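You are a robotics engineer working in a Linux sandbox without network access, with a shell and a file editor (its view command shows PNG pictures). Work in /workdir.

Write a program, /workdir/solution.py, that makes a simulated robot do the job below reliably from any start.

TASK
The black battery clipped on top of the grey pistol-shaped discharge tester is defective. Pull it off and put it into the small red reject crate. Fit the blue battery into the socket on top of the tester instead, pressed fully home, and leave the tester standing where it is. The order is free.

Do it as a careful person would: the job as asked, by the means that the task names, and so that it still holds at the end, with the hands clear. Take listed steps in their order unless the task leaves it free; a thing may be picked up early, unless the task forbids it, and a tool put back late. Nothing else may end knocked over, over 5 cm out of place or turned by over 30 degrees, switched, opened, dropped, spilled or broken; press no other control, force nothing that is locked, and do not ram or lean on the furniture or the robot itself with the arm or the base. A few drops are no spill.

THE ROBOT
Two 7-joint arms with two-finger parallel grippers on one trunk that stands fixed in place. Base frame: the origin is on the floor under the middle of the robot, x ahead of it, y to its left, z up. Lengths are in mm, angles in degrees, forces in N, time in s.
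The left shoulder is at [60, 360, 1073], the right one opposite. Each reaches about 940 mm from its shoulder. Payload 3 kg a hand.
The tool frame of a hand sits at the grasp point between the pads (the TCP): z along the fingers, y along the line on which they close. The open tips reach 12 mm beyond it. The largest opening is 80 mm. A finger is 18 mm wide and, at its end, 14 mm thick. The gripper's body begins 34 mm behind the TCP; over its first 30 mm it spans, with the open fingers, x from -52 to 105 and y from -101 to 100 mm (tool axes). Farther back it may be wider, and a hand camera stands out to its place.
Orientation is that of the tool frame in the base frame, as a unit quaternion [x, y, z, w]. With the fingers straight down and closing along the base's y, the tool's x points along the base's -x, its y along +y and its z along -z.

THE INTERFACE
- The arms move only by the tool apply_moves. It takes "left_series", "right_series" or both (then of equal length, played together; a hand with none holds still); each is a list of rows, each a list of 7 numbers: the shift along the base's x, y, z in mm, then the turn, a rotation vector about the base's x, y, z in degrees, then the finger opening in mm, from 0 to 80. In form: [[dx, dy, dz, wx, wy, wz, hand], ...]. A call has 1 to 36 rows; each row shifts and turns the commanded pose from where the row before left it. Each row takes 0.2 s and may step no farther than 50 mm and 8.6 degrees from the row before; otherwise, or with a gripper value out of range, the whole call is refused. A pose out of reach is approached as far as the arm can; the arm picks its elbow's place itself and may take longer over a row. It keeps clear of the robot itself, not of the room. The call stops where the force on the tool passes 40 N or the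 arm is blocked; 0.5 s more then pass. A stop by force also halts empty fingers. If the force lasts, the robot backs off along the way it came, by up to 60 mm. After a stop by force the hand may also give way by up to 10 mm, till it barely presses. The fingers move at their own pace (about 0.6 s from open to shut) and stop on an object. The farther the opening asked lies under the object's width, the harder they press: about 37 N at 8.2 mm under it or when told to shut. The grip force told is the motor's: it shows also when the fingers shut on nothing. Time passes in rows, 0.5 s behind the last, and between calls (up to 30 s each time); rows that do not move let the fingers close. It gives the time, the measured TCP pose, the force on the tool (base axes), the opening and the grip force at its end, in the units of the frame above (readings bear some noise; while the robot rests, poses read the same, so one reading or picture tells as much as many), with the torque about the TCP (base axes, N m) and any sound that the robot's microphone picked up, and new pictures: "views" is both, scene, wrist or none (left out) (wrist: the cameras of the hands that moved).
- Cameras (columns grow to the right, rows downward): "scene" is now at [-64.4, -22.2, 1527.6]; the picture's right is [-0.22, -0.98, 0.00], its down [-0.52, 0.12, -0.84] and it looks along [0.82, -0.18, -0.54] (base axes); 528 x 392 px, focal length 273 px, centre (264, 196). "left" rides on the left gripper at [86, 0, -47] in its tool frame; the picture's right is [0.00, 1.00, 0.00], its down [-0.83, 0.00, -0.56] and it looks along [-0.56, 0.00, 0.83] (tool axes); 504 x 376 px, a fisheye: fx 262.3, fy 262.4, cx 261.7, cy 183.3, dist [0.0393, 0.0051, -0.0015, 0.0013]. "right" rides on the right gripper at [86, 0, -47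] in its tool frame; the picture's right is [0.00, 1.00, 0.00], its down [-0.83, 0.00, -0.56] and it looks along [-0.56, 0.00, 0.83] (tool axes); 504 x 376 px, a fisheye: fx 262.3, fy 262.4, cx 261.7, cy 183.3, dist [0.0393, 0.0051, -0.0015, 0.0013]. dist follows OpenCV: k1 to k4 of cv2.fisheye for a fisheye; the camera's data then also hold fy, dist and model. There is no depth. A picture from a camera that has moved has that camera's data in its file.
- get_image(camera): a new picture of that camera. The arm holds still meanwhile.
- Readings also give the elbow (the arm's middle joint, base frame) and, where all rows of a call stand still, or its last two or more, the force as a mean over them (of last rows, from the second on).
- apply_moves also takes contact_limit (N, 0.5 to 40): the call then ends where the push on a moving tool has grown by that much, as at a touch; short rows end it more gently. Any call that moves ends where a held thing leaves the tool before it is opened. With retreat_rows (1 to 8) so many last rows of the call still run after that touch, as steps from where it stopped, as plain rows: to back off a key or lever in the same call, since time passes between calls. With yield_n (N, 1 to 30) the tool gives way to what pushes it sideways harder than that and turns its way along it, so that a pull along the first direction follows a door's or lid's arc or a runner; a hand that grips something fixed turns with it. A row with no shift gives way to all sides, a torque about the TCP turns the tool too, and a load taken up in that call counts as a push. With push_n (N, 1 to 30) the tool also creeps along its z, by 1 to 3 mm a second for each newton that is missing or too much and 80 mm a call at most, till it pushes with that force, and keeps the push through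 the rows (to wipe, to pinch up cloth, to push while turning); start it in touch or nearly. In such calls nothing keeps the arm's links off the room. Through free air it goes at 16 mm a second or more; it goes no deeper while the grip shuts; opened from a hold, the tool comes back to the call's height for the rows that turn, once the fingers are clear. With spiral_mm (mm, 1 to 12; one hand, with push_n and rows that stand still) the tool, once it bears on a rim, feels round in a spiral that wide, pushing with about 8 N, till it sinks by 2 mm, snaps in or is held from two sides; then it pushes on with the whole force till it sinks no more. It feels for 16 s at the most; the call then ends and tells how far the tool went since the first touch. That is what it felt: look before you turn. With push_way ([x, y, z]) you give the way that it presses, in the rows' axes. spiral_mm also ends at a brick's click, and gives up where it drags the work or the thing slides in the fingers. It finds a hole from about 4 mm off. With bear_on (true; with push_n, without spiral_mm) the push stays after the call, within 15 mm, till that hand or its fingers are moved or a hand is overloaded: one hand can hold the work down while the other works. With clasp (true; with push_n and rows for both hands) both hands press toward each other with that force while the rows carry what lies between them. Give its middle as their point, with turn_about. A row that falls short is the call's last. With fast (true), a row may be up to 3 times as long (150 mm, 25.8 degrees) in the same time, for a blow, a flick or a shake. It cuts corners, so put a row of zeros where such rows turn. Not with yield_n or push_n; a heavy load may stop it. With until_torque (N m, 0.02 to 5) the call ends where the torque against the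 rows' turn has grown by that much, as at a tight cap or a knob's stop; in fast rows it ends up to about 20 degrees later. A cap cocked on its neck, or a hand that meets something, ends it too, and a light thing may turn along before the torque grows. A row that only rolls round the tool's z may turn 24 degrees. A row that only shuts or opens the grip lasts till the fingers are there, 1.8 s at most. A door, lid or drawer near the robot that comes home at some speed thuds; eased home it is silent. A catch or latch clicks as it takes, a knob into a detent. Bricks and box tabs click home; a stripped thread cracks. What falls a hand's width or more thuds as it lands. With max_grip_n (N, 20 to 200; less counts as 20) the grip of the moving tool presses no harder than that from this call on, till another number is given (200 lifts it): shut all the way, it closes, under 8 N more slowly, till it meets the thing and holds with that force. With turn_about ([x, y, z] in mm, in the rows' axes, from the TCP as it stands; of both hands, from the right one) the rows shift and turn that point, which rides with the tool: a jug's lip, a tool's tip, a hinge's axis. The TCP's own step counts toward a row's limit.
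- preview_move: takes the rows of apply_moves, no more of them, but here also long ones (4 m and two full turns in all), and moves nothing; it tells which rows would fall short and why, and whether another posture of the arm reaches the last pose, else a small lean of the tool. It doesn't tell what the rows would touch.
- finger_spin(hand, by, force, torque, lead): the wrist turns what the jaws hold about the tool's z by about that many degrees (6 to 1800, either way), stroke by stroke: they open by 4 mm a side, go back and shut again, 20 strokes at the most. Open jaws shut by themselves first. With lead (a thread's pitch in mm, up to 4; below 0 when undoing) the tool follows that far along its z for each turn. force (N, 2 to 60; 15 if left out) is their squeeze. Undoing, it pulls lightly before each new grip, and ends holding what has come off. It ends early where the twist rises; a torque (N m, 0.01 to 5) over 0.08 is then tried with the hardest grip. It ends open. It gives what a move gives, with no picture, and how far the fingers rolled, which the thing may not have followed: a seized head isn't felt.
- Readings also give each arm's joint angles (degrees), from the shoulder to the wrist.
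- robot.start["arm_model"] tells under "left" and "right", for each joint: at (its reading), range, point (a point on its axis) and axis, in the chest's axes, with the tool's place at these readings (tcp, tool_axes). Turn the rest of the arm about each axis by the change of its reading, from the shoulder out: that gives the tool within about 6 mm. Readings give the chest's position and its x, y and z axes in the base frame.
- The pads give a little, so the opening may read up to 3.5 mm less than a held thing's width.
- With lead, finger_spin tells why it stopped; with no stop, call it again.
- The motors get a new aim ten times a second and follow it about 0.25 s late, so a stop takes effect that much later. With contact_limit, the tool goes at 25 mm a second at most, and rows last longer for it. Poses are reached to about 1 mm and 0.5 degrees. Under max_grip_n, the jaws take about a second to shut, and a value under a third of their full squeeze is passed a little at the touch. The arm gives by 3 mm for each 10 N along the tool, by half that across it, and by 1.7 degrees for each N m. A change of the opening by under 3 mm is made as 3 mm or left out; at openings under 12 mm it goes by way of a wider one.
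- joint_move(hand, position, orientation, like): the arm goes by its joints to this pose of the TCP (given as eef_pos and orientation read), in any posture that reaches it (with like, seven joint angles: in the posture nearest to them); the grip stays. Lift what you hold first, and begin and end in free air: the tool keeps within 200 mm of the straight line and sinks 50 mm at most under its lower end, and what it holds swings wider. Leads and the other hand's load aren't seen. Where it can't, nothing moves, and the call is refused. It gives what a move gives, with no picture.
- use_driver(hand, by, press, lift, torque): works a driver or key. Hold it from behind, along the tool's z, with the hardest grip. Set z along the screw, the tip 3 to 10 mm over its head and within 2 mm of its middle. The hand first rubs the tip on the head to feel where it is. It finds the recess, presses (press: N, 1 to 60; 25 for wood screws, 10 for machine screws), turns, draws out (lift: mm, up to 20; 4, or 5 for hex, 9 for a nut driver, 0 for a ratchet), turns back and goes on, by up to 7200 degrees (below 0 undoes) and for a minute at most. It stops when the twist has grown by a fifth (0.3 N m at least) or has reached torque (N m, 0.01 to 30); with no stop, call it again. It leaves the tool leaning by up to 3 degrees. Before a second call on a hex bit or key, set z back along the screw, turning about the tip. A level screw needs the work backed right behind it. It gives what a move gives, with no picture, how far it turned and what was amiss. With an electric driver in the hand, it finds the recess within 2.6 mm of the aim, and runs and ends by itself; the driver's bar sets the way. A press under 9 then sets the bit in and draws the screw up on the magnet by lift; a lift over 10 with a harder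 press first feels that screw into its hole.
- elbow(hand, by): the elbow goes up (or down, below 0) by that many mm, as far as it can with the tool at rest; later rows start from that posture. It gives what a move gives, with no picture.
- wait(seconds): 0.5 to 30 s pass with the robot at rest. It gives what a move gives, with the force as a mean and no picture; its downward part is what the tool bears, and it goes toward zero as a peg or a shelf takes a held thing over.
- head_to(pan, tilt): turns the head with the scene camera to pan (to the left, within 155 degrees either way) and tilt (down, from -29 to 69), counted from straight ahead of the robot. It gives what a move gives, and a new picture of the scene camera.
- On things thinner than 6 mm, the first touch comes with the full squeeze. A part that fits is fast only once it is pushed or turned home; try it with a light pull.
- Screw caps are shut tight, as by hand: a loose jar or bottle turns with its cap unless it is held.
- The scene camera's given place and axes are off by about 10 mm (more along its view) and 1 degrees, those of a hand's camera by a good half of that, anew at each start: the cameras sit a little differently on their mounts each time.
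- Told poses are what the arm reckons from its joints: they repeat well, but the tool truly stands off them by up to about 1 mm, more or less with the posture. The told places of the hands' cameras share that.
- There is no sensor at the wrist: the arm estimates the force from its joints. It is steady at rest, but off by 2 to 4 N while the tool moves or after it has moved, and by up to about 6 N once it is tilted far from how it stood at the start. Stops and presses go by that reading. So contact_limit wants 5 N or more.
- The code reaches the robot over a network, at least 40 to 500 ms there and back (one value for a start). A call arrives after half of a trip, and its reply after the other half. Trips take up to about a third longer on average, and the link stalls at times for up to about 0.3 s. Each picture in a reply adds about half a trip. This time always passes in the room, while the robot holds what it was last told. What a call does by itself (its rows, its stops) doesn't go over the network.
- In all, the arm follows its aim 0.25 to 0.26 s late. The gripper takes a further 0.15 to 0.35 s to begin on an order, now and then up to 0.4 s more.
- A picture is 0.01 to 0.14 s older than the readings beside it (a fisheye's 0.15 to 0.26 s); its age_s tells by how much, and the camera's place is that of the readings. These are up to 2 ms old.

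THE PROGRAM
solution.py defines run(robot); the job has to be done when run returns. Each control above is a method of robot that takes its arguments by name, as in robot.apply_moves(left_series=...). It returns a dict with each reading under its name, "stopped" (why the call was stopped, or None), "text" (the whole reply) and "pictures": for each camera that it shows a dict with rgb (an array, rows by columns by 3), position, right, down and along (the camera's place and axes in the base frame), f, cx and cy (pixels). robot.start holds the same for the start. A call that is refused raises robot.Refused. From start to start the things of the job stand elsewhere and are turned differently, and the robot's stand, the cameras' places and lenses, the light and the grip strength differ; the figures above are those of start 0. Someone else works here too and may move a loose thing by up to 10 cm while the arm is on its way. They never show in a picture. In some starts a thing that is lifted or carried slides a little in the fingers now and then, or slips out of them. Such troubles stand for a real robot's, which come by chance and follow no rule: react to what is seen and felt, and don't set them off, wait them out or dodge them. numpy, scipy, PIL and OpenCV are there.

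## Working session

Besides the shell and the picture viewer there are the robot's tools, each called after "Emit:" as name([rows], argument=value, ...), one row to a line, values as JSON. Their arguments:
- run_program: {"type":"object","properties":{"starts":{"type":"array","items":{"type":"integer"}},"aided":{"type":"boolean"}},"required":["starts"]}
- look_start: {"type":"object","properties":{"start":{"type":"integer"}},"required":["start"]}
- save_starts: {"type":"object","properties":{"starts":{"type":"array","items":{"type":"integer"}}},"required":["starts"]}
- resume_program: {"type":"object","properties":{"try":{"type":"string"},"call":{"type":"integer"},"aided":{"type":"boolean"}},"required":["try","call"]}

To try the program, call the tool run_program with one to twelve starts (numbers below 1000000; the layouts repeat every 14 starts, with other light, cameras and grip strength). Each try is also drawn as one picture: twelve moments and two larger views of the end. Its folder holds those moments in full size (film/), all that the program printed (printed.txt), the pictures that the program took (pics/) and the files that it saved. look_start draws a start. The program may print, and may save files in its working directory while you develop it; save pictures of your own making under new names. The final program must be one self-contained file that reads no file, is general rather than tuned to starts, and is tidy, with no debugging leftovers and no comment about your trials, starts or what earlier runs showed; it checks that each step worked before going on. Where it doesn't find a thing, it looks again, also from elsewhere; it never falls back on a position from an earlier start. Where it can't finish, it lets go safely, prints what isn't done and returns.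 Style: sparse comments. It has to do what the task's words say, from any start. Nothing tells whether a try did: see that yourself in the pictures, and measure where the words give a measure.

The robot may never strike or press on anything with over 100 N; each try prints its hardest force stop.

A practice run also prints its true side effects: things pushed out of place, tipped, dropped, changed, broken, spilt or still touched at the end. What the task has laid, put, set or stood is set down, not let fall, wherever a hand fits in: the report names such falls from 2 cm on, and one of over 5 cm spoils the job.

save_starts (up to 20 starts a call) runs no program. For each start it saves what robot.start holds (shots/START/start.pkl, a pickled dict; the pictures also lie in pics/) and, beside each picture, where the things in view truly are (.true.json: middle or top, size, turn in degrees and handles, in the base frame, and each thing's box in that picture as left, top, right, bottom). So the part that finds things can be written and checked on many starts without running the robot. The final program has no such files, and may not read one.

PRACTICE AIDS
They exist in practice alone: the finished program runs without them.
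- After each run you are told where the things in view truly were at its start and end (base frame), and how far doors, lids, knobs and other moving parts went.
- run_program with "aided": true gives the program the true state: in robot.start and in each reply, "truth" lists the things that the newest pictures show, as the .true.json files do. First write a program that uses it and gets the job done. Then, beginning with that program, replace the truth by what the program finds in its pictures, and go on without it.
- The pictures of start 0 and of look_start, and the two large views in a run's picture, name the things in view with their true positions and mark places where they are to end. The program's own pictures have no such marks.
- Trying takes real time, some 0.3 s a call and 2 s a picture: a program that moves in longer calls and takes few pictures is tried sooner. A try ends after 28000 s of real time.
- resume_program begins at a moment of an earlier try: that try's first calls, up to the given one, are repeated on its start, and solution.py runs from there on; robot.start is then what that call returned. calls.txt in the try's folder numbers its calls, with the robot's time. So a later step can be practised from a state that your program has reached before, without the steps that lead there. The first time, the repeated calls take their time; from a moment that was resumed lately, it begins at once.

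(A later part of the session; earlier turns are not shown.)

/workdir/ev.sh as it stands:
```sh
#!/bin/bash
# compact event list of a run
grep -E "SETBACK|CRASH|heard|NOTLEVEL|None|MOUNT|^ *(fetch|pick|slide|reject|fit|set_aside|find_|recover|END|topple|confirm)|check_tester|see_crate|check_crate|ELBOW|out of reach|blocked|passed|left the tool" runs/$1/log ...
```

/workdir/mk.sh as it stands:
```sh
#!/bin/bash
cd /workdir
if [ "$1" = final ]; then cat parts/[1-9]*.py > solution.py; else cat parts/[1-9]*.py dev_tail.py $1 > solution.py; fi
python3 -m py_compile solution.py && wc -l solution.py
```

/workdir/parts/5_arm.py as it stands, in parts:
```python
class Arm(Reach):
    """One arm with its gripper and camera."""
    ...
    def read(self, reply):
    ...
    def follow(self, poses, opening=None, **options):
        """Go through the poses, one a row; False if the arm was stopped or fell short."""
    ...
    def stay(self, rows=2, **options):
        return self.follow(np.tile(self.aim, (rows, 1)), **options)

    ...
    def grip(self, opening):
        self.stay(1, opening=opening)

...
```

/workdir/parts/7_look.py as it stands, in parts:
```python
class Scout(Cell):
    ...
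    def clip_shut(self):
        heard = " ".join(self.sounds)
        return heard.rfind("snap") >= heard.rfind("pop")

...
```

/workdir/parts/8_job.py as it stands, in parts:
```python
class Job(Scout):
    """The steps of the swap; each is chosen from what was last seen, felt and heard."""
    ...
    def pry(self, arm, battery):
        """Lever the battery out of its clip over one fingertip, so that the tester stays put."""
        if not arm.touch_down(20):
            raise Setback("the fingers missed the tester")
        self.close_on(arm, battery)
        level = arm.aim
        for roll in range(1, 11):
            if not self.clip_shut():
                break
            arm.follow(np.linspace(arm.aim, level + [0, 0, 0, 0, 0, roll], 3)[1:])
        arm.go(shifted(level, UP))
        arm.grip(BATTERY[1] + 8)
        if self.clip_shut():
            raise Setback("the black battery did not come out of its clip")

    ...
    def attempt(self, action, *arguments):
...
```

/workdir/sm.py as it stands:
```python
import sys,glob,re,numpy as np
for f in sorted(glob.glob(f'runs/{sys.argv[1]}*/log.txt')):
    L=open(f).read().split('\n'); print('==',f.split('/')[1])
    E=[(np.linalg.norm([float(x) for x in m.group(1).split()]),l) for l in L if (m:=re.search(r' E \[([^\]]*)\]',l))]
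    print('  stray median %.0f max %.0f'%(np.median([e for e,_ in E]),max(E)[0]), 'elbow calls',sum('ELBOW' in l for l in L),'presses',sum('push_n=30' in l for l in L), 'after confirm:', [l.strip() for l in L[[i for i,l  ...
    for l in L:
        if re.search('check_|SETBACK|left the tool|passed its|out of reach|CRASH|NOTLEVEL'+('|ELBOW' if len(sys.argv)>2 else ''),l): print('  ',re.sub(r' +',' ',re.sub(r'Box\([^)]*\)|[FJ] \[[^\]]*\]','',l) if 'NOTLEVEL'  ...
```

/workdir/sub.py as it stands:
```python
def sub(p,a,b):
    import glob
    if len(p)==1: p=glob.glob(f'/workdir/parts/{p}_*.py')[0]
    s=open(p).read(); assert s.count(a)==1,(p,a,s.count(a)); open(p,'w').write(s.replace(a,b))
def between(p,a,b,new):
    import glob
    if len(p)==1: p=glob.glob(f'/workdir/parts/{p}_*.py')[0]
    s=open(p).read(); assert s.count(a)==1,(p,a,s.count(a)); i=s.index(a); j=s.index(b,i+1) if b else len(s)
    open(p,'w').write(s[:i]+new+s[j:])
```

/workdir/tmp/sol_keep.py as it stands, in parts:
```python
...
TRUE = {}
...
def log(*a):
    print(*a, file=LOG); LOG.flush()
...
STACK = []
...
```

```bash
cd /workdir && grep -c leant runs/030*/log.txt | tr '\n' ' ' | sed 's/runs.030_//g; s/.log.txt//g'; echo; python3 sm.py 030 | grep -v "check_.* True" | cut -c1-130; ./ev.sh 030_start421 140 | grep -v ELBOW; cat > x6.py <<'EOF'

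_gb = Arm.go_by
ONCE = []
def _go_by(self, corners):
    if self.load and not ONCE:
        ONCE.append(1)
        if self.name == 'left':
            _gb(self, [self.aim + [-100, 150, 0, 0, 0, 0], self.aim + [-290, 260, 0, 0, -10, 0]])
        else:
            _gb(self, corners[:2]); Job.plan_slide = lambda *a: None
            _pl = Job.plan_leg; Job.plan_leg = lambda s, b, *a: _pl(s, b, *a) if b.blue else None
        self.grip(56); self.stay(3); self.grip(0)
    return _gb(self, corners)
Arm.go_by = _go_by
EOF
./mk.sh x6.py
```

```text
start411:0 start416:0 start417:0 start418:0 start419:0 start420:0 start421:0 start422:0 start423:0 start424:0 start425:0 start429:0 
== 030_start411
  stray median 67 max 111 elbow calls 0 presses 2 after confirm: []
== 030_start416
  stray median 24 max 127 elbow calls 3 presses 1 after confirm: []
    #77 t133.6 l n4 [701.2 201.9 852.7] g 12.4 E [ -6 -59 7] stopped in row 4 (left hand): the held thing left the tool; th
   SETBACK the blue battery slipped out of the fingers ['fit']
== 030_start417
  stray median 25 max 93 elbow calls 1 presses 1 after confirm: []
== 030_start418
  stray median 33 max 104 elbow calls 1 presses 1 after confirm: []
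   SETBACK the blue battery has been moved ['fetch', 'pick']
== 030_start419
  stray median 15 max 177 elbow calls 1 presses 1 after confirm: []
== 030_start420
  stray median 34 max 92 elbow calls 1 presses 1 after confirm: []
    #86 t131.7 l n16 [ 654.4 124.7 1026.8] g 0.0 E [-3 -8 0] stopped in row 3 (left hand): the held thing left the tool; th
   SETBACK the blue battery slipped out of the fingers ['fit']
== 030_start421
  stray median 20 max 148 elbow calls 1 presses 4 after confirm: []
== 030_start422
  stray median 17 max 56 elbow calls 0 presses 1 after confirm: []
    #45 t78.7 r n4 [ 888.1 -239.5 1106.4] g 0.0 E [ 3 -19 4] stopped in row 4 (right hand): the held thing left the tool; t
   SETBACK the black battery slipped out of the fingers ['reject']
    check_tester False 0.0s
== 030_start423
  stray median 9 max 123 elbow calls 1 presses 1 after confirm: []
== 030_start424
  stray median 15 max 174 elbow calls 3 presses 1 after confirm: []
== 030_start425
  stray median 15 max 96 elbow calls 1 presses 1 after confirm: []
== 030_start429
  stray median 49 max 72 elbow calls 0 presses 1 after confirm: []
find_tester
find_crate
 see_crate True Box([591.2 161.4 815. ] 41.0) 0.6s
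find_battery blue
fetch black
 MOUNT [-2.99, -3.49, 3.78, 0.07, 0.08, 0.1, 0.05]
 pick right black [ 680. -223. 1072. -13. 0. 0.] None
 #40 t61.4 r n2 [ 680.9 -222.8 1065.1]  g 50.0  heard: pop
reject right
 check_crate True Box([588.7 164.2 815. ] 41.3) 0.0s
see_crate True Box([587.4 162.8 815. ] 41.1) 0.5s
fetch blue
 MOUNT [-0.19, 0.81, -5.56, -0.05, 0.15, -0.03, -0.18]
 slide left blue [ 822. -113. 841. -212. -46. 0.] [ 712. -44. 841. -212. -30. 0.]
fetch blue
 pick left blue [ 726. -53. 825. -127. 25. 0.] None
fit left
 check_tester True Box([ 679.7 -224.5 1007.5] 163.5) 0.0s
fetch blue
 check_tester True Box([ 680.4 -221.7 1007.5] 166.5) 0.0s
 pick right blue [ 683. -226. 1072. -16. 0. 0.] None
fit right
 #159 t265.4 r n6 [ 680.6 -222. 1072.5]  g 49.6  push_n=30 heard: snap
confirm
recover
END True True True clock 279.8 calls 172
1631 solution.py
```

Emit:
run_program(starts=[9,3], aided=true)

```text
start 9: the program ran to its end; ended at 2328 s after 1117 calls; force stops 0; side effects: gun pack on the floor; picture: runs/031_start9/film.png
truly, at the start (base frame, mm): contact discharge gun middle [706.0, -179.0, 925.0], turned 52.0 degrees; battery pack middle [669.0, -151.0, 1063.0], turned 52.0 degrees; reject dish middle [626.0, 374.0, 815.0], turned -4.0 degrees; battery pack middle [843.0, 23.0, 813.0], turned -158.0 degrees; discharge gun power switch middle [586.0, -114.0, 981.0], turned to -0.0 degrees (shut 0.0, open 48.0); discharge gun voltage dial middle [609.0, -87.0, 986.0], turned to 0.0 degrees (shut 0.0, open 180.0)
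truly, at the end (base frame, mm): contact discharge gun middle [705.0, -179.0, 925.0], turned 52.0 degrees; battery pack middle [440.0, 55.0, 16.0], turned 41.0 degrees; reject dish middle [626.0, 374.0, 815.0], turned -4.0 degrees; battery pack middle [668.0, -151.0, 1063.0], turned -128.0 degrees
truly, parts that move: discharge gun power switch turns from 0 (shut) to 48 (open) degrees: -0 at the start, -0 to -0 on the way, -0 at the end; discharge gun voltage dial turns from 0 (shut) to 180 (open) degrees: 0 at the start, 0 to 0 on the way, 0 at the end; contact discharge gun trigger slides from 0 (shut) to 6 (open) mm: -0 at the start, -0 to -0 on the way, -0 at the end
Setback: the black battery slipped out of the fingers.
Setback: the black battery is out of reach.
Setback: the black battery is not where it should be.
Setback: the black battery is not where it should be.
Setback: the black battery is not to be seen.
Setback: the black battery is not where it should be.
Setback: there is no clear way for the right hand.
Setback: the black battery is not where it should be.
Setback: the black battery is not where it should be.
Setback: the black battery is not where it should be.
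Setback: the black battery is not where it should be.
Setback: there is no clear way for the right hand.
Setback: the black battery is out of reach.
Not done: the black battery is not in the reject crate.
END False True

start 3: the program ran to its end; ended at 204 s after 132 calls; force stops 0; side effects: none; picture: runs/031_start3/film.png
truly, at the start (base frame, mm): contact discharge gun middle [849.0, -170.0, 925.0], turned 162.0 degrees; battery pack middle [835.0, -214.0, 1063.0], turned 162.0 degrees; reject dish middle [625.0, 306.0, 815.0], turned 56.0 degrees; battery pack middle [723.0, 144.0, 813.0], turned -13.0 degrees; discharge gun voltage dial middle [795.0, -292.0, 986.0], turned to 0.0 degrees (shut 0.0, open 180.0); discharge gun power switch middle [828.0, -305.0, 981.0], turned to -0.0 degrees (shut 0.0, open 48.0)
truly, at the end (base frame, mm): contact discharge gun middle [849.0, -169.0, 925.0], turned 162.0 degrees; battery pack middle [638.0, -113.0, 813.0], turned 159.0 degrees; reject dish middle [625.0, 306.0, 815.0], turned 56.0 degrees; battery pack middle [834.0, -213.0, 1063.0], turned -19.0 degrees
truly, parts that move: discharge gun voltage dial turns from 0 (shut) to 180 (open) degrees: 0 at the start, 0 to 0 on the way, 0 at the end; discharge gun power switch turns from 0 (shut) to 48 (open) degrees: -0 at the start, -0 to -0 on the way, -0 at the end; contact discharge gun trigger slides from 0 (shut) to 6 (open) mm: -0 at the start, -0 to -0 on the way, -0 at the end
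Setback: the black battery slipped out of the fingers.
Setback: the black battery is out of reach.
Setback: the black battery is out of reach.
Setback: the black battery is out of reach.
Setback: the black battery is out of reach.
Setback: the blue battery slipped out of the fingers.
Not done: the black battery is not in the reject crate.
END False True
```

```bash
cd /workdir && ./mk.sh final && python3 lint.py && grep -c -i -E "truth|pickle|open\(|debug|FAKE" solution.py; md5sum solution.py; cp solution.py tmp/solution_final2.py; cp -r parts tmp/parts_final2; tail -5 solution.py
```

```text
1518 solution.py
attrs never read set()
long [] trailing []
0
61cd833ceaa77a6ded932b86b8fef172  solution.py
            print("Not done: the blue battery is not pressed home on the tester.")


def run(robot):
    Job(robot).work()
```

Emit:
run_program(starts=[504,505,506,507,508,509,510,511,512,513,514,515])

```text
start 504: the program ran to its end; ended at 160 s after 108 calls; force stops 0; side effects: none; picture: runs/032_start504/film.png
truly, at the start (base frame, mm): contact discharge gun middle [686.0, -192.0, 925.0], turned 85.0 degrees; battery pack middle [640.0, -188.0, 1063.0], turned 85.0 degrees; reject dish middle [856.0, 258.0, 815.0], turned 11.0 degrees; battery pack middle [867.0, 66.0, 813.0], turned 26.0 degrees; discharge gun power switch middle [550.0, -202.0, 981.0], turned to -0.0 degrees (shut 0.0, open 48.0); discharge gun voltage dial middle [555.0, -167.0, 986.0], turned to 0.0 degrees (shut 0.0, open 180.0)
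truly, at the end (base frame, mm): contact discharge gun middle [686.0, -192.0, 925.0], turned 85.0 degrees; battery pack middle [853.0, 257.0, 817.0], turned 101.0 degrees; reject dish middle [856.0, 258.0, 815.0], turned 11.0 degrees; battery pack middle [640.0, -188.0, 1063.0], turned 85.0 degrees; discharge gun power switch middle [550.0, -202.0, 981.0], turned to -0.0 degrees (shut 0.0, open 48.0); discharge gun voltage dial middle [554.0, -167.0, 986.0], turned to 0.0 degrees (shut 0.0, open 180.0)
truly, parts that move: discharge gun power switch turns from 0 (shut) to 48 (open) degrees: -0 at the start, -0 to -0 on the way, -0 at the end; discharge gun voltage dial turns from 0 (shut) to 180 (open) degrees: 0 at the start, 0 to 0 on the way, 0 at the end; contact discharge gun trigger slides from 0 (shut) to 6 (open) mm: -0 at the start, -0 to -0 on the way, -0 at the end

start 505: the program ran to its end; ended at 222 s after 125 calls; force stops 0; side effects: none; picture: runs/032_start505/film.png
truly, at the start (base frame, mm): contact discharge gun middle [634.0, -212.0, 925.0], turned -104.0 degrees; battery pack middle [679.0, -223.0, 1063.0], turned -104.0 degrees; reject dish middle [587.0, 162.0, 815.0], turned 41.0 degrees; battery pack middle [834.0, -121.0, 813.0], turned 142.0 degrees; contact discharge gun trigger middle [670.0, -221.0, 936.0], slid to -0.0 (shut 0.0, open 6.0)
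truly, at the end (base frame, mm): contact discharge gun middle [634.0, -212.0, 925.0], turned -104.0 degrees; battery pack middle [583.0, 159.0, 817.0], turned -50.0 degrees; reject dish middle [586.0, 162.0, 815.0], turned 41.0 degrees; battery pack middle [679.0, -223.0, 1063.0], turned -104.0 degrees
truly, parts that move: contact discharge gun trigger slides from 0 (shut) to 6 (open) mm: -0 at the start, -0 to -0 on the way, -0 at the end; discharge gun power switch turns from 0 (shut) to 48 (open) degrees: -0 at the start, -0 to -0 on the way, -0 at the end

start 506: the program ran to its end; ended at 204 s after 110 calls; force stops 0; side effects: none; picture: runs/032_start506/film.png
truly, at the start (base frame, mm): contact discharge gun middle [938.0, -263.0, 925.0], turned 64.0 degrees; battery pack middle [896.0, -243.0, 1063.0], turned 64.0 degrees; reject dish middle [591.0, 234.0, 815.0], turned 142.0 degrees; battery pack middle [827.0, -85.0, 813.0], turned 46.0 degrees
truly, at the end (base frame, mm): contact discharge gun middle [938.0, -260.0, 925.0], turned 64.0 degrees; battery pack middle [593.0, 232.0, 817.0], turned 51.0 degrees; reject dish middle [591.0, 234.0, 815.0], turned 142.0 degrees; battery pack middle [897.0, -240.0, 1063.0], turned 63.0 degrees
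truly, parts that move: discharge gun voltage dial turns from 0 (shut) to 180 (open) degrees: 0 at the start, 0 to 0 on the way, 0 at the end; discharge gun power switch turns from 0 (shut) to 48 (open) degrees: -0 at the start, -0 to -0 on the way, -0 at the end; contact discharge gun trigger slides from 0 (shut) to 6 (open) mm: -0 at the start, -0 to -0 on the way, -0 at the end

start 507: the program ran to its end; ended at 187 s after 104 calls; force stops 0; side effects: none; picture: runs/032_start507/film.png
truly, at the start (base frame, mm): contact discharge gun middle [849.0, -170.0, 925.0], turned 162.0 degrees; battery pack middle [835.0, -214.0, 1063.0], turned 162.0 degrees; reject dish middle [625.0, 306.0, 815.0], turned 56.0 degrees; battery pack middle [723.0, 144.0, 813.0], turned -13.0 degrees
truly, at the end (base frame, mm): contact discharge gun middle [850.0, -171.0, 925.0], turned 162.0 degrees; battery pack middle [626.0, 308.0, 817.0], turned 147.0 degrees; reject dish middle [625.0, 306.0, 815.0], turned 56.0 degrees; battery pack middle [836.0, -215.0, 1063.0], turned -17.0 degrees
truly, parts that move: discharge gun voltage dial turns from 0 (shut) to 180 (open) degrees: 0 at the start, 0 to 0 on the way, 0 at the end; discharge gun power switch turns from 0 (shut) to 48 (open) degrees: -0 at the start, -0 to -0 on the way, -0 at the end; contact discharge gun trigger slides from 0 (shut) to 6 (open) mm: -0 at the start, -0 to -0 on the way, -0 at the end

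start 508: the program ran to its end; ended at 167 s after 112 calls; force stops 0; side effects: none; picture: runs/032_start508/film.png
truly, at the start (base frame, mm): contact discharge gun middle [676.0, -307.0, 925.0], turned 50.0 degrees; battery pack middle [640.0, -277.0, 1063.0], turned 50.0 degrees; reject dish middle [630.0, 255.0, 815.0], turned 124.0 degrees; battery pack middle [684.0, -17.0, 813.0], turned -115.0 degrees; discharge gun power switch middle [558.0, -236.0, 981.0], turned to -0.0 degrees (shut 0.0, open 48.0); discharge gun voltage dial middle [582.0, -211.0, 986.0], turned to 0.0 degrees (shut 0.0, open 180.0)
truly, at the end (base frame, mm): contact discharge gun middle [675.0, -306.0, 925.0], turned 50.0 degrees; battery pack middle [629.0, 256.0, 817.0], turned 34.0 degrees; reject dish middle [629.0, 256.0, 815.0], turned 124.0 degrees; battery pack middle [640.0, -276.0, 1063.0], turned -130.0 degrees; discharge gun power switch middle [558.0, -235.0, 981.0], turned to -0.0 degrees (shut 0.0, open 48.0); discharge gun voltage dial middle [582.0, -210.0, 986.0], turned to 0.0 degrees (shut 0.0, open 180.0)
truly, parts that move: discharge gun power switch turns from 0 (shut) to 48 (open) degrees: -0 at the start, -0 to -0 on the way, -0 at the end; discharge gun voltage dial turns from 0 (shut) to 180 (open) degrees: 0 at the start, 0 to 0 on the way, 0 at the end; contact discharge gun trigger slides from 0 (shut) to 6 (open) mm: -0 at the start, -0 to -0 on the way, -0 at the end

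start 509: the program ran to its end; ended at 178 s after 111 calls; force stops 0; side effects: none; picture: runs/032_start509/film.png
truly, at the start (base frame, mm): contact discharge gun middle [667.0, -172.0, 925.0], turned -157.0 degrees; battery pack middle [686.0, -215.0, 1063.0], turned -157.0 degrees; reject dish middle [544.0, 348.0, 815.0], turned 164.0 degrees; battery pack middle [842.0, 231.0, 813.0], turned 83.0 degrees; discharge gun voltage dial middle [708.0, -300.0, 986.0], turned to 0.0 degrees (shut 0.0, open 180.0)
truly, at the end (base frame, mm): contact discharge gun middle [668.0, -172.0, 925.0], turned -157.0 degrees; battery pack middle [547.0, 347.0, 817.0], turned -106.0 degrees; reject dish middle [544.0, 348.0, 815.0], turned 164.0 degrees; battery pack middle [686.0, -215.0, 1063.0], turned 23.0 degrees
truly, parts that move: discharge gun voltage dial turns from 0 (shut) to 180 (open) degrees: 0 at the start, 0 to 0 on the way, 0 at the end

start 510: the program ran to its end; ended at 239 s after 150 calls; force stops 0; side effects: none; picture: runs/032_start510/film.png
truly, at the start (base frame, mm): contact discharge gun middle [787.0, -157.0, 925.0], turned -109.0 degrees; battery pack middle [831.0, -172.0, 1063.0], turned -109.0 degrees; reject dish middle [699.0, 200.0, 815.0], turned -52.0 degrees; battery pack middle [649.0, 58.0, 813.0], turned -145.0 degrees
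truly, at the end (base frame, mm): contact discharge gun middle [785.0, -170.0, 925.0], turned -108.0 degrees; battery pack middle [695.0, 205.0, 817.0], turned -142.0 degrees; reject dish middle [698.0, 200.0, 815.0], turned -53.0 degrees; battery pack middle [829.0, -184.0, 1063.0], turned -109.0 degrees
truly, parts that move: discharge gun voltage dial turns from 0 (shut) to 180 (open) degrees: 0 at the start, 0 to 0 on the way, 0 at the end; discharge gun power switch turns from 0 (shut) to 48 (open) degrees: -0 at the start, -0 to -0 on the way, -0 at the end; contact discharge gun trigger slides from 0 (shut) to 6 (open) mm: -0 at the start, -0 to -0 on the way, -0 at the end

start 511: the program ran to its end; ended at 173 s after 115 calls; force stops 0; side effects: none; picture: runs/032_start511/film.png
truly, at the start (base frame, mm): contact discharge gun middle [695.0, 47.0, 925.0], turned -104.0 degrees; battery pack middle [740.0, 36.0, 1063.0], turned -104.0 degrees; reject dish middle [831.0, 351.0, 815.0], turned 166.0 degrees; battery pack middle [579.0, -122.0, 813.0], turned -175.0 degrees
truly, at the end (base frame, mm): contact discharge gun middle [695.0, 47.0, 925.0], turned -104.0 degrees; battery pack middle [827.0, 352.0, 817.0], turned -103.0 degrees; reject dish middle [832.0, 351.0, 815.0], turned 166.0 degrees; battery pack middle [740.0, 36.0, 1063.0], turned -103.0 degrees
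truly, parts that move: discharge gun voltage dial turns from 0 (shut) to 180 (open) degrees: 0 at the start, 0 to 0 on the way, 0 at the end; contact discharge gun trigger slides from 0 (shut) to 6 (open) mm: -0 at the start, -0 to -0 on the way, -0 at the end; discharge gun power switch turns from 0 (shut) to 48 (open) degrees: -0 at the start, -0 to -0 on the way, -0 at the end
Setback: the fingers missed the blue battery.

start 512: the program ran to its end; ended at 227 s after 137 calls; force stops 0; side effects: none; picture: runs/032_start512/film.png
truly, at the start (base frame, mm): contact discharge gun middle [797.0, -142.0, 925.0], turned -85.0 degrees; battery pack middle [843.0, -138.0, 1063.0], turned -85.0 degrees; reject dish middle [591.0, 421.0, 815.0], turned 30.0 degrees; battery pack middle [551.0, 147.0, 813.0], turned 103.0 degrees
truly, at the end (base frame, mm): contact discharge gun middle [797.0, -142.0, 925.0], turned -85.0 degrees; battery pack middle [597.0, 425.0, 817.0], turned -60.0 degrees; reject dish middle [591.0, 421.0, 815.0], turned 30.0 degrees; battery pack middle [844.0, -138.0, 1063.0], turned 95.0 degrees
truly, parts that move: contact discharge gun trigger slides from 0 (shut) to 6 (open) mm: -0 at the start, -0 to -0 on the way, -0 at the end; discharge gun voltage dial turns from 0 (shut) to 180 (open) degrees: 0 at the start, 0 to 0 on the way, 0 at the end; discharge gun power switch turns from 0 (shut) to 48 (open) degrees: -0 at the start, -0 to -0 on the way, -0 at the end

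start 513: the program ran to its end; ended at 217 s after 130 calls; force stops 0; side effects: none; picture: runs/032_start513/film.png
truly, at the start (base frame, mm): contact discharge gun middle [706.0, -179.0, 925.0], turned 52.0 degrees; battery pack middle [669.0, -151.0, 1063.0], turned 52.0 degrees; reject dish middle [626.0, 374.0, 815.0], turned -4.0 degrees; battery pack middle [843.0, 23.0, 813.0], turned -158.0 degrees; discharge gun voltage dial middle [609.0, -87.0, 986.0], turned to 0.0 degrees (shut 0.0, open 180.0); discharge gun power switch middle [586.0, -114.0, 981.0], turned to -0.0 degrees (shut 0.0, open 48.0)
truly, at the end (base frame, mm): contact discharge gun middle [706.0, -179.0, 925.0], turned 52.0 degrees; battery pack middle [623.0, 375.0, 817.0], turned 86.0 degrees; reject dish middle [627.0, 375.0, 815.0], turned -4.0 degrees; battery pack middle [669.0, -150.0, 1063.0], turned -129.0 degrees
truly, parts that move: discharge gun voltage dial turns from 0 (shut) to 180 (open) degrees: 0 at the start, 0 to 0 on the way, 0 at the end; discharge gun power switch turns from 0 (shut) to 48 (open) degrees: -0 at the start, -0 to -0 on the way, -0 at the end; contact discharge gun trigger slides from 0 (shut) to 6 (open) mm: -0 at the start, -0 to -0 on the way, -0 at the end
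Setback: the blue battery slipped out of the fingers.

start 514: the program ran to its end; ended at 175 s after 106 calls; force stops 0; side effects: none; picture: runs/032_start514/film.png
truly, at the start (base frame, mm): contact discharge gun middle [868.0, -101.0, 925.0], turned 37.0 degrees; battery pack middle [840.0, -64.0, 1063.0], turned 37.0 degrees; reject dish middle [601.0, 385.0, 815.0], turned 135.0 degrees; battery pack middle [694.0, 185.0, 813.0], turned 160.0 degrees; discharge gun power switch middle [770.0, -6.0, 981.0], turned to -0.0 degrees (shut 0.0, open 48.0); discharge gun voltage dial middle [799.0, 13.0, 986.0], turned to 0.0 degrees (shut 0.0, open 180.0)
truly, at the end (base frame, mm): contact discharge gun middle [869.0, -100.0, 925.0], turned 37.0 degrees; battery pack middle [597.0, 387.0, 817.0], turned 45.0 degrees; reject dish middle [601.0, 384.0, 815.0], turned 135.0 degrees; battery pack middle [841.0, -63.0, 1063.0], turned -142.0 degrees
truly, parts that move: discharge gun power switch turns from 0 (shut) to 48 (open) degrees: -0 at the start, -0 to -0 on the way, -0 at the end; discharge gun voltage dial turns from 0 (shut) to 180 (open) degrees: 0 at the start, 0 to 0 on the way, 0 at the end; contact discharge gun trigger slides from 0 (shut) to 6 (open) mm: -0 at the start, -0 to -0 on the way, -0 at the end

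start 515: the program ran to its end; ended at 222 s after 130 calls; force stops 0; side effects: none; picture: runs/032_start515/film.png
truly, at the start (base frame, mm): contact discharge gun middle [924.0, -33.0, 925.0], turned 128.0 degrees; battery pack middle [887.0, -61.0, 1063.0], turned 128.0 degrees; reject dish middle [662.0, 206.0, 815.0], turned -161.0 degrees; battery pack middle [616.0, -64.0, 813.0], turned -86.0 degrees
truly, at the end (base frame, mm): contact discharge gun middle [914.0, -22.0, 925.0], turned 128.0 degrees; battery pack middle [658.0, 205.0, 817.0], turned 111.0 degrees; reject dish middle [662.0, 206.0, 815.0], turned -161.0 degrees; battery pack middle [878.0, -51.0, 1063.0], turned -53.0 degrees
truly, parts that move: discharge gun voltage dial turns from 0 (shut) to 180 (open) degrees: 0 at the start, 0 to 0 on the way, 0 at the end; discharge gun power switch turns from 0 (shut) to 48 (open) degrees: -0 at the start, -0 to -0 on the way, -0 at the end; contact discharge gun trigger slides from 0 (shut) to 6 (open) mm: -0 at the start, -0 to -0 on the way, -0 at the end
```

```bash
cd /workdir && cat > x7.py <<'EOF'

def gun(job):
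    job.robot.get_image(camera='scene'); t = TRUE['contact discharge gun']
    log('   GUN', t['centre'], t['yaw'], t.get('tilt'))
_fo = Arm.follow
def _follow(self, *a, **k):
    r = _fo(self, *a, **k)
    if 'pry' in STACK: log('   AT', self.at.round(1)); gun(JOB)
    return r
Arm.follow = _follow
class Stop(Exception): pass
def _stop(self, arm): gun(self); raise Stop()
Job.deliver = _stop
EOF
./mk.sh x7.py; for f in runs/027*/log.txt runs/030*/log.txt; do echo -n "$(basename $(dirname $f)):$(sed -n '/ pry /,/heard: pop/p' $f | grep -c ' n2 ') "; done
```

```text
1630 solution.py
027_start308:2 027_start309:3 027_start310:4 027_start311:3 027_start312:4 027_start313:3 027_start314:3 027_start315:2 027_start316:3 027_start317:3 027_start318:5 027_start319:4 030_start411:5 030_start416:3 030_start417:4 030_start418:2 030_start419:4 030_start420:6 030_start421:4 030_start422:3 030_start423:3 030_start424:3 030_start425:3 030_start429:3 
```

Emit:
run_program(starts=[510,515], aided=true)

```text
start 510: the program ran to its end; ended at 77 s after 58 calls; force stops 0; side effects: gun pack is still touched; picture: runs/033_start510/film.png
truly, at the start (base frame, mm): contact discharge gun middle [787.0, -157.0, 925.0], turned -109.0 degrees; battery pack middle [831.0, -172.0, 1063.0], turned -109.0 degrees; reject dish middle [699.0, 200.0, 815.0], turned -52.0 degrees; battery pack middle [649.0, 58.0, 813.0], turned -145.0 degrees
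truly, at the end (base frame, mm): contact discharge gun middle [786.0, -160.0, 925.0], turned -109.0 degrees; battery pack middle [831.0, -173.0, 1071.0], turned -109.0 degrees; reject dish middle [699.0, 200.0, 815.0], turned -52.0 degrees; battery pack middle [649.0, 58.0, 813.0], turned -145.0 degrees; discharge gun voltage dial middle [908.0, -216.0, 986.0], turned to 0.0 degrees (shut 0.0, open 180.0); discharge gun power switch middle [921.0, -184.0, 981.0], turned to -0.0 degrees (shut 0.0, open 48.0); vertical coupling plate middle [930.0, -540.0, 1072.0], turned -90.0 degrees
truly, parts that move: discharge gun voltage dial turns from 0 (shut) to 180 (open) degrees: 0 at the start, 0 to 0 on the way, 0 at the end; discharge gun power switch turns from 0 (shut) to 48 (open) degrees: -0 at the start, -0 to -0 on the way, -0 at the end
CRASH .deliver(holder)
    ~~~~~~~~~~~~^^^^^^^^
  File "solution.py", line 1629, in _stop
    def _stop(self, arm): gun(self); raise Stop()
                                     ^^^^^^^^^^^^
<run_path>.Stop

END False False

start 515: the program ran to its end; ended at 75 s after 55 calls; force stops 0; side effects: gun pack is still touched; picture: runs/033_start515/film.png
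truly, at the start (base frame, mm): contact discharge gun middle [924.0, -33.0, 925.0], turned 128.0 degrees; battery pack middle [887.0, -61.0, 1063.0], turned 128.0 degrees; reject dish middle [662.0, 206.0, 815.0], turned -161.0 degrees; battery pack middle [616.0, -64.0, 813.0], turned -86.0 degrees
truly, at the end (base frame, mm): contact discharge gun middle [916.0, -22.0, 925.0], turned 128.0 degrees; battery pack middle [887.0, -60.0, 1073.0], turned 129.0 degrees; reject dish middle [662.0, 206.0, 815.0], turned -161.0 degrees; battery pack middle [616.0, -64.0, 813.0], turned -86.0 degrees; discharge gun voltage dial middle [802.0, -92.0, 986.0], turned to 0.0 degrees (shut 0.0, open 180.0); discharge gun power switch middle [821.0, -121.0, 981.0], turned to -0.0 degrees (shut 0.0, open 48.0); contact discharge gun trigger middle [886.0, -45.0, 936.0], slid to -0.0 (shut 0.0, open 6.0); vertical coupling plate middle [880.0, -490.0, 1072.0], turned -90.0 degrees
truly, parts that move: discharge gun voltage dial turns from 0 (shut) to 180 (open) degrees: 0 at the start, 0 to 0 on the way, 0 at the end; discharge gun power switch turns from 0 (shut) to 48 (open) degrees: -0 at the start, -0 to -0 on the way, -0 at the end; contact discharge gun trigger slides from 0 (shut) to 6 (open) mm: -0 at the start, -0 to -0 on the way, -0 at the end
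CRASH .deliver(holder)
    ~~~~~~~~~~~~^^^^^^^^
  File "solution.py", line 1629, in _stop
    def _stop(self, arm): gun(self); raise Stop()
                                     ^^^^^^^^^^^^
<run_path>.Stop

END False False
```

```bash
cd /workdir && for s in 515 510; do sed -n '/ pry /,/CRASH/p' runs/033_start$s/log.txt | grep -v image | sed -E 's/ +/ /g; s/J \[[^]]*\] E \[[^]]*\]//; s/ n[0-9]+ \[[^]]*\]//' | cut -c1-80 | paste - - - | cut -c1-190; done
```

```text
 pry right black	 #30 t52.5 r F [ 1.5 -1.2 -0.4] g 60.1  contact_limit=7 stopped in row 14 (right	 AT [ 877.3 -68.9 1065.2 37. 30. -0. ]
 GUN [924.0, -33.0, 925.0] 128.0 0	 #32 t54.8 r F [ 0.6 -2.4 -0.6] g 50.2  	 AT [ 877.3 -68.2 1065.6 37. 29.8 -0.3]
 GUN [924.0, -33.0, 925.0] 128.0 0	 #34 t56.4 r F [-2.4 -3.3 0.3] g 50.2  	 AT [ 877.4 -68.4 1065.6 37. 29.8 -0.3]
 GUN [924.0, -33.0, 925.0] 128.0 0	 #36 t57.9 r F [ 1. -3. 0.4] g 50.2  	 AT [ 877.7 -69. 1066. 37.1 29.8 0. ]
 GUN [923.0, -33.0, 925.0] 128.0 0	 #38 t59.5 r F [-0.2 -4.3 1.7] g 50.2  	 AT [ 877.3 -69. 1066.1 37.2 29.6 0.3]
 GUN [923.0, -32.0, 925.0] 128.0 1	 #40 t61.0 r F [ 1.3 -3.8 2.6] g 50.2  	 AT [ 878.3 -69.6 1066.4 37. 29.5 1.4]
 GUN [923.0, -32.0, 926.0] 127.0 1	 #42 t62.5 r F [ 3.4 -3.9 2. ] g 50.2  	 AT [ 877.7 -69.1 1066.9 37.3 29.4 2.1]
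 GUN [921.0, -30.0, 926.0] 128.0 2	 #44 t64.0 r F [ 4.3 -2.7 3. ] g 50.2  	 AT [ 878.2 -68.8 1067.4 37. 29.4 3.1]
 GUN [921.0, -28.0, 927.0] 127.0 3	 #46 t65.6 r F [-2.1 0.7 8. ] g 50.2  heard: pop	 AT [ 876.6 -66.8 1069.3 37.4 30.1 6.4]
 GUN [918.0, -26.0, 927.0] 128.0 2	 #48 t66.9 r F [-3.6 0.2 2.2] g 50.2  	 AT [ 875.9 -66.2 1068.5 37.3 30.2 0.3]
 GUN [918.0, -26.0, 927.0] 128.0 2	 #50 t69.9 r F [-1.4 -0.1 0.8] g 58.4  	 AT [ 874. -63.3 1068. 37.7 30.1 1. ]
 GUN [916.0, -23.0, 926.0] 128.0 1	 #52 t71.4 r F [ 0.2 1. -0.7] g 58.4  	 #53 t73.2 r F [-1.9 -0.8 1.4] g 50.8  
 #54 t74.6 r F [ 0.5 -0.8 -1.8] g 50.8  	 GUN [916.0, -22.0, 925.0] 128.0 0	CRASH Traceback (most recent call last):
 pry right black	 #39 t64.1 r F [0.1 1.8 2. ] g 60.1  contact_limit=7 stopped in row 13 (right ha	 AT [ 832.1 -172.3 1064.3 161.3 -20.1 -0. ]
 GUN [787.0, -157.0, 925.0] -109.0 0	 #41 t66.0 r F [-2.6 1.3 2.2] g 50.0  	 AT [ 832. -172.2 1064.4 161.3 -20.1 -0. ]
 GUN [787.0, -157.0, 925.0] -109.0 0	 #43 t67.1 r F [-2.1 3. 1.3] g 50.0  	 AT [ 832.1 -172.1 1064.4 161.4 -20.1 0.1]
 GUN [787.0, -157.0, 925.0] -109.0 0	 #45 t68.2 r F [0.2 3.8 0.5] g 50.0  	 AT [ 832.6 -171.6 1064.8 161.6 -20. 0.4]
 GUN [787.0, -157.0, 925.0] -109.0 0	 #47 t69.4 r F [0.7 4.1 0.4] g 50.0  	 AT [ 832.5 -171.4 1065.2 161.5 -20. 1. ]
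 GUN [787.0, -158.0, 926.0] -109.0 1	 #49 t70.5 r F [-2.5 -0.2 3.4] g 50.0  heard: pop	 AT [ 831.9 -174.5 1067. 161.2 -20. 3.7]
 GUN [786.0, -160.0, 925.0] -109.0 0	 #51 t71.5 r F [-0.7 -0.6 0.9] g 50.0  	 AT [ 831.8 -173.5 1066.1 161.3 -20. 0.2]
 GUN [787.0, -160.0, 925.0] -109.0 0	 #53 t73.1 r F [ 0. 0.8 -0.8] g 58.0  	 AT [ 831.9 -172.4 1064.9 161.2 -19.9 -0.3]
 GUN [786.0, -160.0, 925.0] -109.0 0	 #55 t74.2 r F [-0.3 1. -1.8] g 58.0  	 #56 t75.9 r F [-0.9 -1.6 -1.7] g 50.0  
 #57 t77.1 r F [-0.8 0.4 -4.3] g 50.0  	 GUN [786.0, -160.0, 925.0] -109.0 0	CRASH Traceback (most recent call last):
```

```bash
cd /workdir && python3 - <<'EOF'
from sub import *
sub('8','''        """Lever the battery out of its clip over one fingertip, so that the tester stays put."""''','''        """Lever the battery out of its clip over one fingertip, which bears down so that the tester stays put."""''')
sub('8','''        level = arm.aim
        for roll in range(1, 11):
            if not self.clip_shut():
                break
            arm.follow(np.linspace(arm.aim, level + [0, 0, 0, 0, 0, roll], 3)[1:])
''','''        level = arm.aim
        for roll in range(12):
            if not self.clip_shut():
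                break
            arm.follow(np.linspace(arm.aim, level + [0, 0, -4, 0, 0, roll], 3)[1:])
''')
s=open('x7.py').read().replace("log('   AT', self.at.round(1)); gun(JOB)","log('   AT', self.at.round(1))").replace("def _stop(self, arm): gun(self); raise Stop()\nJob.deliver = _stop","def _work(self):\n    while not any(a.load for a in self.arms) and len(self.setbacks) < 3:\n        if not self.attempt(self.step): self.attempt(self.recover)\nJob.work = _work"); open('x7.py','w').write(s)
EOF
./mk.sh x7.py
```

```text
1632 solution.py
```

Emit:
run_program(starts=[510,515,420,411], aided=true)

```text
start 510: the program ran to its end; ended at 80 s after 50 calls; force stops 0; side effects: gun pack is still touched; picture: runs/034_start510/film.png
truly, at the start (base frame, mm): contact discharge gun middle [787.0, -157.0, 925.0], turned -109.0 degrees; battery pack middle [831.0, -172.0, 1063.0], turned -109.0 degrees; reject dish middle [699.0, 200.0, 815.0], turned -52.0 degrees; battery pack middle [649.0, 58.0, 813.0], turned -145.0 degrees
truly, at the end (base frame, mm): contact discharge gun middle [787.0, -157.0, 925.0], turned -109.0 degrees; battery pack middle [831.0, -172.0, 1072.0], turned -109.0 degrees; reject dish middle [699.0, 200.0, 815.0], turned -52.0 degrees; battery pack middle [649.0, 58.0, 813.0], turned -145.0 degrees; discharge gun voltage dial middle [908.0, -214.0, 986.0], turned to 0.0 degrees (shut 0.0, open 180.0); discharge gun power switch middle [922.0, -181.0, 981.0], turned to -0.0 degrees (shut 0.0, open 48.0); vertical coupling plate middle [930.0, -540.0, 1072.0], turned -90.0 degrees
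truly, parts that move: discharge gun voltage dial turns from 0 (shut) to 180 (open) degrees: 0 at the start, 0 to 0 on the way, 0 at the end; discharge gun power switch turns from 0 (shut) to 48 (open) degrees: -0 at the start, -0 to -0 on the way, -0 at the end
END False False

start 515: the program ran to its end; ended at 73 s after 43 calls; force stops 0; side effects: gun pack is still touched; picture: runs/034_start515/film.png
truly, at the start (base frame, mm): contact discharge gun middle [924.0, -33.0, 925.0], turned 128.0 degrees; battery pack middle [887.0, -61.0, 1063.0], turned 128.0 degrees; reject dish middle [662.0, 206.0, 815.0], turned -161.0 degrees; battery pack middle [616.0, -64.0, 813.0], turned -86.0 degrees
truly, at the end (base frame, mm): contact discharge gun middle [923.0, -32.0, 925.0], turned 127.0 degrees; battery pack middle [887.0, -61.0, 1070.0], turned 128.0 degrees; reject dish middle [662.0, 206.0, 815.0], turned -161.0 degrees; battery pack middle [616.0, -64.0, 813.0], turned -86.0 degrees; discharge gun voltage dial middle [809.0, -101.0, 986.0], turned to 0.0 degrees (shut 0.0, open 180.0); discharge gun power switch middle [828.0, -130.0, 981.0], turned to -0.0 degrees (shut 0.0, open 48.0); contact discharge gun trigger middle [893.0, -54.0, 936.0], slid to -0.0 (shut 0.0, open 6.0); vertical coupling plate middle [880.0, -490.0, 1072.0], turned -90.0 degrees
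truly, parts that move: discharge gun voltage dial turns from 0 (shut) to 180 (open) degrees: 0 at the start, 0 to 0 on the way, 0 at the end; discharge gun power switch turns from 0 (shut) to 48 (open) degrees: -0 at the start, -0 to -0 on the way, -0 at the end; contact discharge gun trigger slides from 0 (shut) to 6 (open) mm: -0 at the start, -0 to -0 on the way, -0 at the end
END False False

start 420: the program ran to its end; ended at 68 s after 46 calls; force stops 0; side effects: gun pack is still touched; picture: runs/034_start420/film.png
truly, at the start (base frame, mm): contact discharge gun middle [686.0, -192.0, 925.0], turned 86.0 degrees; battery pack middle [640.0, -188.0, 1063.0], turned 86.0 degrees; reject dish middle [856.0, 258.0, 815.0], turned 11.0 degrees; battery pack middle [867.0, 66.0, 813.0], turned 26.0 degrees; discharge gun power switch middle [550.0, -202.0, 981.0], turned to -0.0 degrees (shut 0.0, open 48.0); discharge gun voltage dial middle [555.0, -167.0, 986.0], turned to 0.0 degrees (shut 0.0, open 180.0)
truly, at the end (base frame, mm): contact discharge gun middle [686.0, -192.0, 925.0], turned 86.0 degrees; battery pack middle [640.0, -188.0, 1072.0], turned 85.0 degrees; reject dish middle [856.0, 258.0, 815.0], turned 11.0 degrees; battery pack middle [867.0, 66.0, 813.0], turned 26.0 degrees; discharge gun voltage dial middle [555.0, -167.0, 986.0], turned to 0.0 degrees (shut 0.0, open 180.0); discharge gun power switch middle [550.0, -202.0, 981.0], turned to -0.0 degrees (shut 0.0, open 48.0)
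truly, parts that move: discharge gun power switch turns from 0 (shut) to 48 (open) degrees: -0 at the start, -0 to -0 on the way, -0 at the end; discharge gun voltage dial turns from 0 (shut) to 180 (open) degrees: 0 at the start, 0 to 0 on the way, 0 at the end; contact discharge gun trigger slides from 0 (shut) to 6 (open) mm: -0 at the start, -0 to -0 on the way, -0 at the end
END False False

start 411: the program ran to its end; ended at 77 s after 47 calls; force stops 0; side effects: gun pack is still touched; picture: runs/034_start411/film.png
truly, at the start (base frame, mm): contact discharge gun middle [667.0, -172.0, 925.0], turned -157.0 degrees; battery pack middle [686.0, -215.0, 1063.0], turned -157.0 degrees; reject dish middle [544.0, 348.0, 815.0], turned 164.0 degrees; battery pack middle [842.0, 231.0, 813.0], turned 83.0 degrees; discharge gun voltage dial middle [708.0, -300.0, 986.0], turned to 0.0 degrees (shut 0.0, open 180.0)
truly, at the end (base frame, mm): contact discharge gun middle [669.0, -171.0, 925.0], turned -156.0 degrees; battery pack middle [685.0, -215.0, 1071.0], turned -156.0 degrees; reject dish middle [544.0, 348.0, 815.0], turned 164.0 degrees; battery pack middle [842.0, 231.0, 813.0], turned 83.0 degrees; discharge gun voltage dial middle [709.0, -299.0, 986.0], turned to 0.0 degrees (shut 0.0, open 180.0); contact discharge gun trigger middle [684.0, -205.0, 936.0], slid to -0.0 (shut 0.0, open 6.0); vertical coupling plate middle [880.0, -440.0, 1072.0], turned -90.0 degrees
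truly, parts that move: discharge gun voltage dial turns from 0 (shut) to 180 (open) degrees: 0 at the start, 0 to 0 on the way, 0 at the end; contact discharge gun trigger slides from 0 (shut) to 6 (open) mm: -0 at the start, -0 to -0 on the way, -0 at the end
END False False
```

```bash
cd /workdir && for s in 515 510 420 411; do echo == $s; sed -n '/ pry /,/heard: pop/p' runs/034_start$s/log.txt | tail -n +2 | sed -E 's/ +/ /g; s/J \[[^]]*\] E \[[^]]*\]//; s/ n[0-9]+ \[[^]]*\]//; s/contact_limit.*//' | paste - - | cut -c1-120; done
```

```text
== 515
 #31 t57.7 r F [-1.1 -1.4 -0.1] g 60.1  	 AT [ 879.5 -68.5 1065.4 37.6 30.2 -0. ]
 #32 t59.7 r F [-2.6 0.8 0.1] g 50.0  	 AT [ 878.7 -68.1 1065.2 37.4 29.9 0. ]
 #33 t60.9 r F [-3.6 1.4 5.3] g 50.0  	 AT [ 878.6 -68.1 1065.1 37.4 29.9 0. ]
 #34 t62.0 r F [1.1 2.7 3.6] g 50.0  	 AT [ 879.4 -68.2 1065.6 37.4 29.9 0.2]
 #35 t63.2 r F [1.4 0.4 5.9] g 50.0  	 AT [ 880. -69.5 1065.6 37.5 29.9 0.5]
 #36 t64.3 r F [ 0.2 -1.6 6. ] g 50.0  	 AT [ 880.5 -70.5 1066. 37.6 29.9 0.9]
 #37 t65.5 r F [ 2.3 -3.1 6.6] g 50.0  	 AT [ 881.3 -71. 1066.1 37.3 29.9 1.2]
 #38 t66.6 r F [-2.7 -0.4 6.5] g 50.0  heard: pop	
== 510
 #38 t65.9 r F [0.6 1.1 0.9] g 60.1  	 AT [ 831.6 -172.9 1064.7 161.5 -20. -0.2]
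 #39 t67.6 r F [2.4 2. 0.5] g 50.0  	 AT [ 831.7 -172.5 1064.8 161.6 -19.9 -0.1]
 #40 t68.6 r F [1.7 1.4 5.3] g 50.0  	 AT [ 831.6 -172.4 1064.8 161.6 -19.9 -0.1]
 #41 t69.6 r F [-0.4 2. 4.5] g 50.0  	 AT [ 831.6 -172.4 1064.8 161.6 -19.9 -0.1]
 #42 t70.6 r F [-0.7 1.3 5.2] g 50.0  	 AT [ 832.2 -171.3 1064.6 161.5 -20. 0.2]
 #43 t71.5 r F [3.1 2.2 4. ] g 50.0  	 AT [ 832.2 -171. 1064.7 161.5 -19.8 0.4]
 #44 t72.5 r F [1.9 2.7 4.8] g 50.0  	 AT [ 832.1 -170.4 1065. 161.4 -19.7 0.6]
 #45 t73.5 r F [-2.6 0.1 9. ] g 50.0  heard: pop	
== 420
 #36 t56.2 l F [ 1.4 -0.8 1.4] g 60.0  	 AT [ 639.2 -188.6 1064.6 -4.4 20.1 0.1]
 #37 t57.9 l F [0.6 0.1 1.6] g 50.0  	 AT [ 639.2 -188.4 1064.6 -4.3 20.1 -0.1]
 #38 t58.9 l F [ 3. -1.3 6.6] g 50.0  	 AT [ 639.2 -188.4 1064.6 -4.3 20.1 -0.1]
 #39 t59.8 l F [ 2. -0.1 6.7] g 50.0  	 AT [ 639.2 -188.4 1064.6 -4.4 19.9 0.1]
 #40 t60.8 l F [ 0.1 -0.7 6.1] g 50.0  	 AT [ 639.1 -189.4 1064.9 -4.4 20. 0.3]
 #41 t61.8 l F [ 0.9 -1.4 7.7] g 50.0  heard: pop	
== 411
 #36 t63.5 l F [ 0.5 -1.4 0.4] g 60.0  	 AT [ 686.6 -216.3 1065.2 -66.9 30. -0. ]
 #37 t65.3 l F [-1.1 0.4 0.2] g 49.9  	 AT [ 686.3 -216.3 1065.2 -67. 30. 0. ]
 #38 t66.3 l F [-0.6 1.5 5.9] g 49.9  	 AT [ 686.3 -216.3 1065.2 -67. 30. 0. ]
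 #39 t67.5 l F [ 2. -2.3 5.3] g 49.9  	 AT [ 685.9 -216.7 1065.2 -66.9 30. 0.1]
 #40 t68.6 l F [ 1.3 -2.9 6.4] g 49.9  	 AT [ 684.8 -217.2 1065.6 -66.9 30. 0.5]
 #41 t69.7 l F [-0.9 -5.6 6.5] g 49.9  	 AT [ 683.9 -216.9 1065.7 -66.7 29.9 0.7]
 #42 t71.0 l F [1.2 0.3 5.9] g 49.9  heard: pop	
```

```bash
cd /workdir && python3 -c "
from sub import *
sub('8','level + [0, 0, -4, 0, 0, roll]','level + [0, 0, -5, 0, 0, roll]')" && ./mk.sh final && python3 lint.py && grep -c -i -E "truth|pickle|open\(|debug|FAKE" solution.py; md5sum solution.py; cp solution.py tmp/solution_final3.py; cp -r parts tmp/parts_final3
```

```text
1518 solution.py
attrs never read set()
long [] trailing []
0
072c6a99c929d3d012d1f8a67df6042f  solution.py
```

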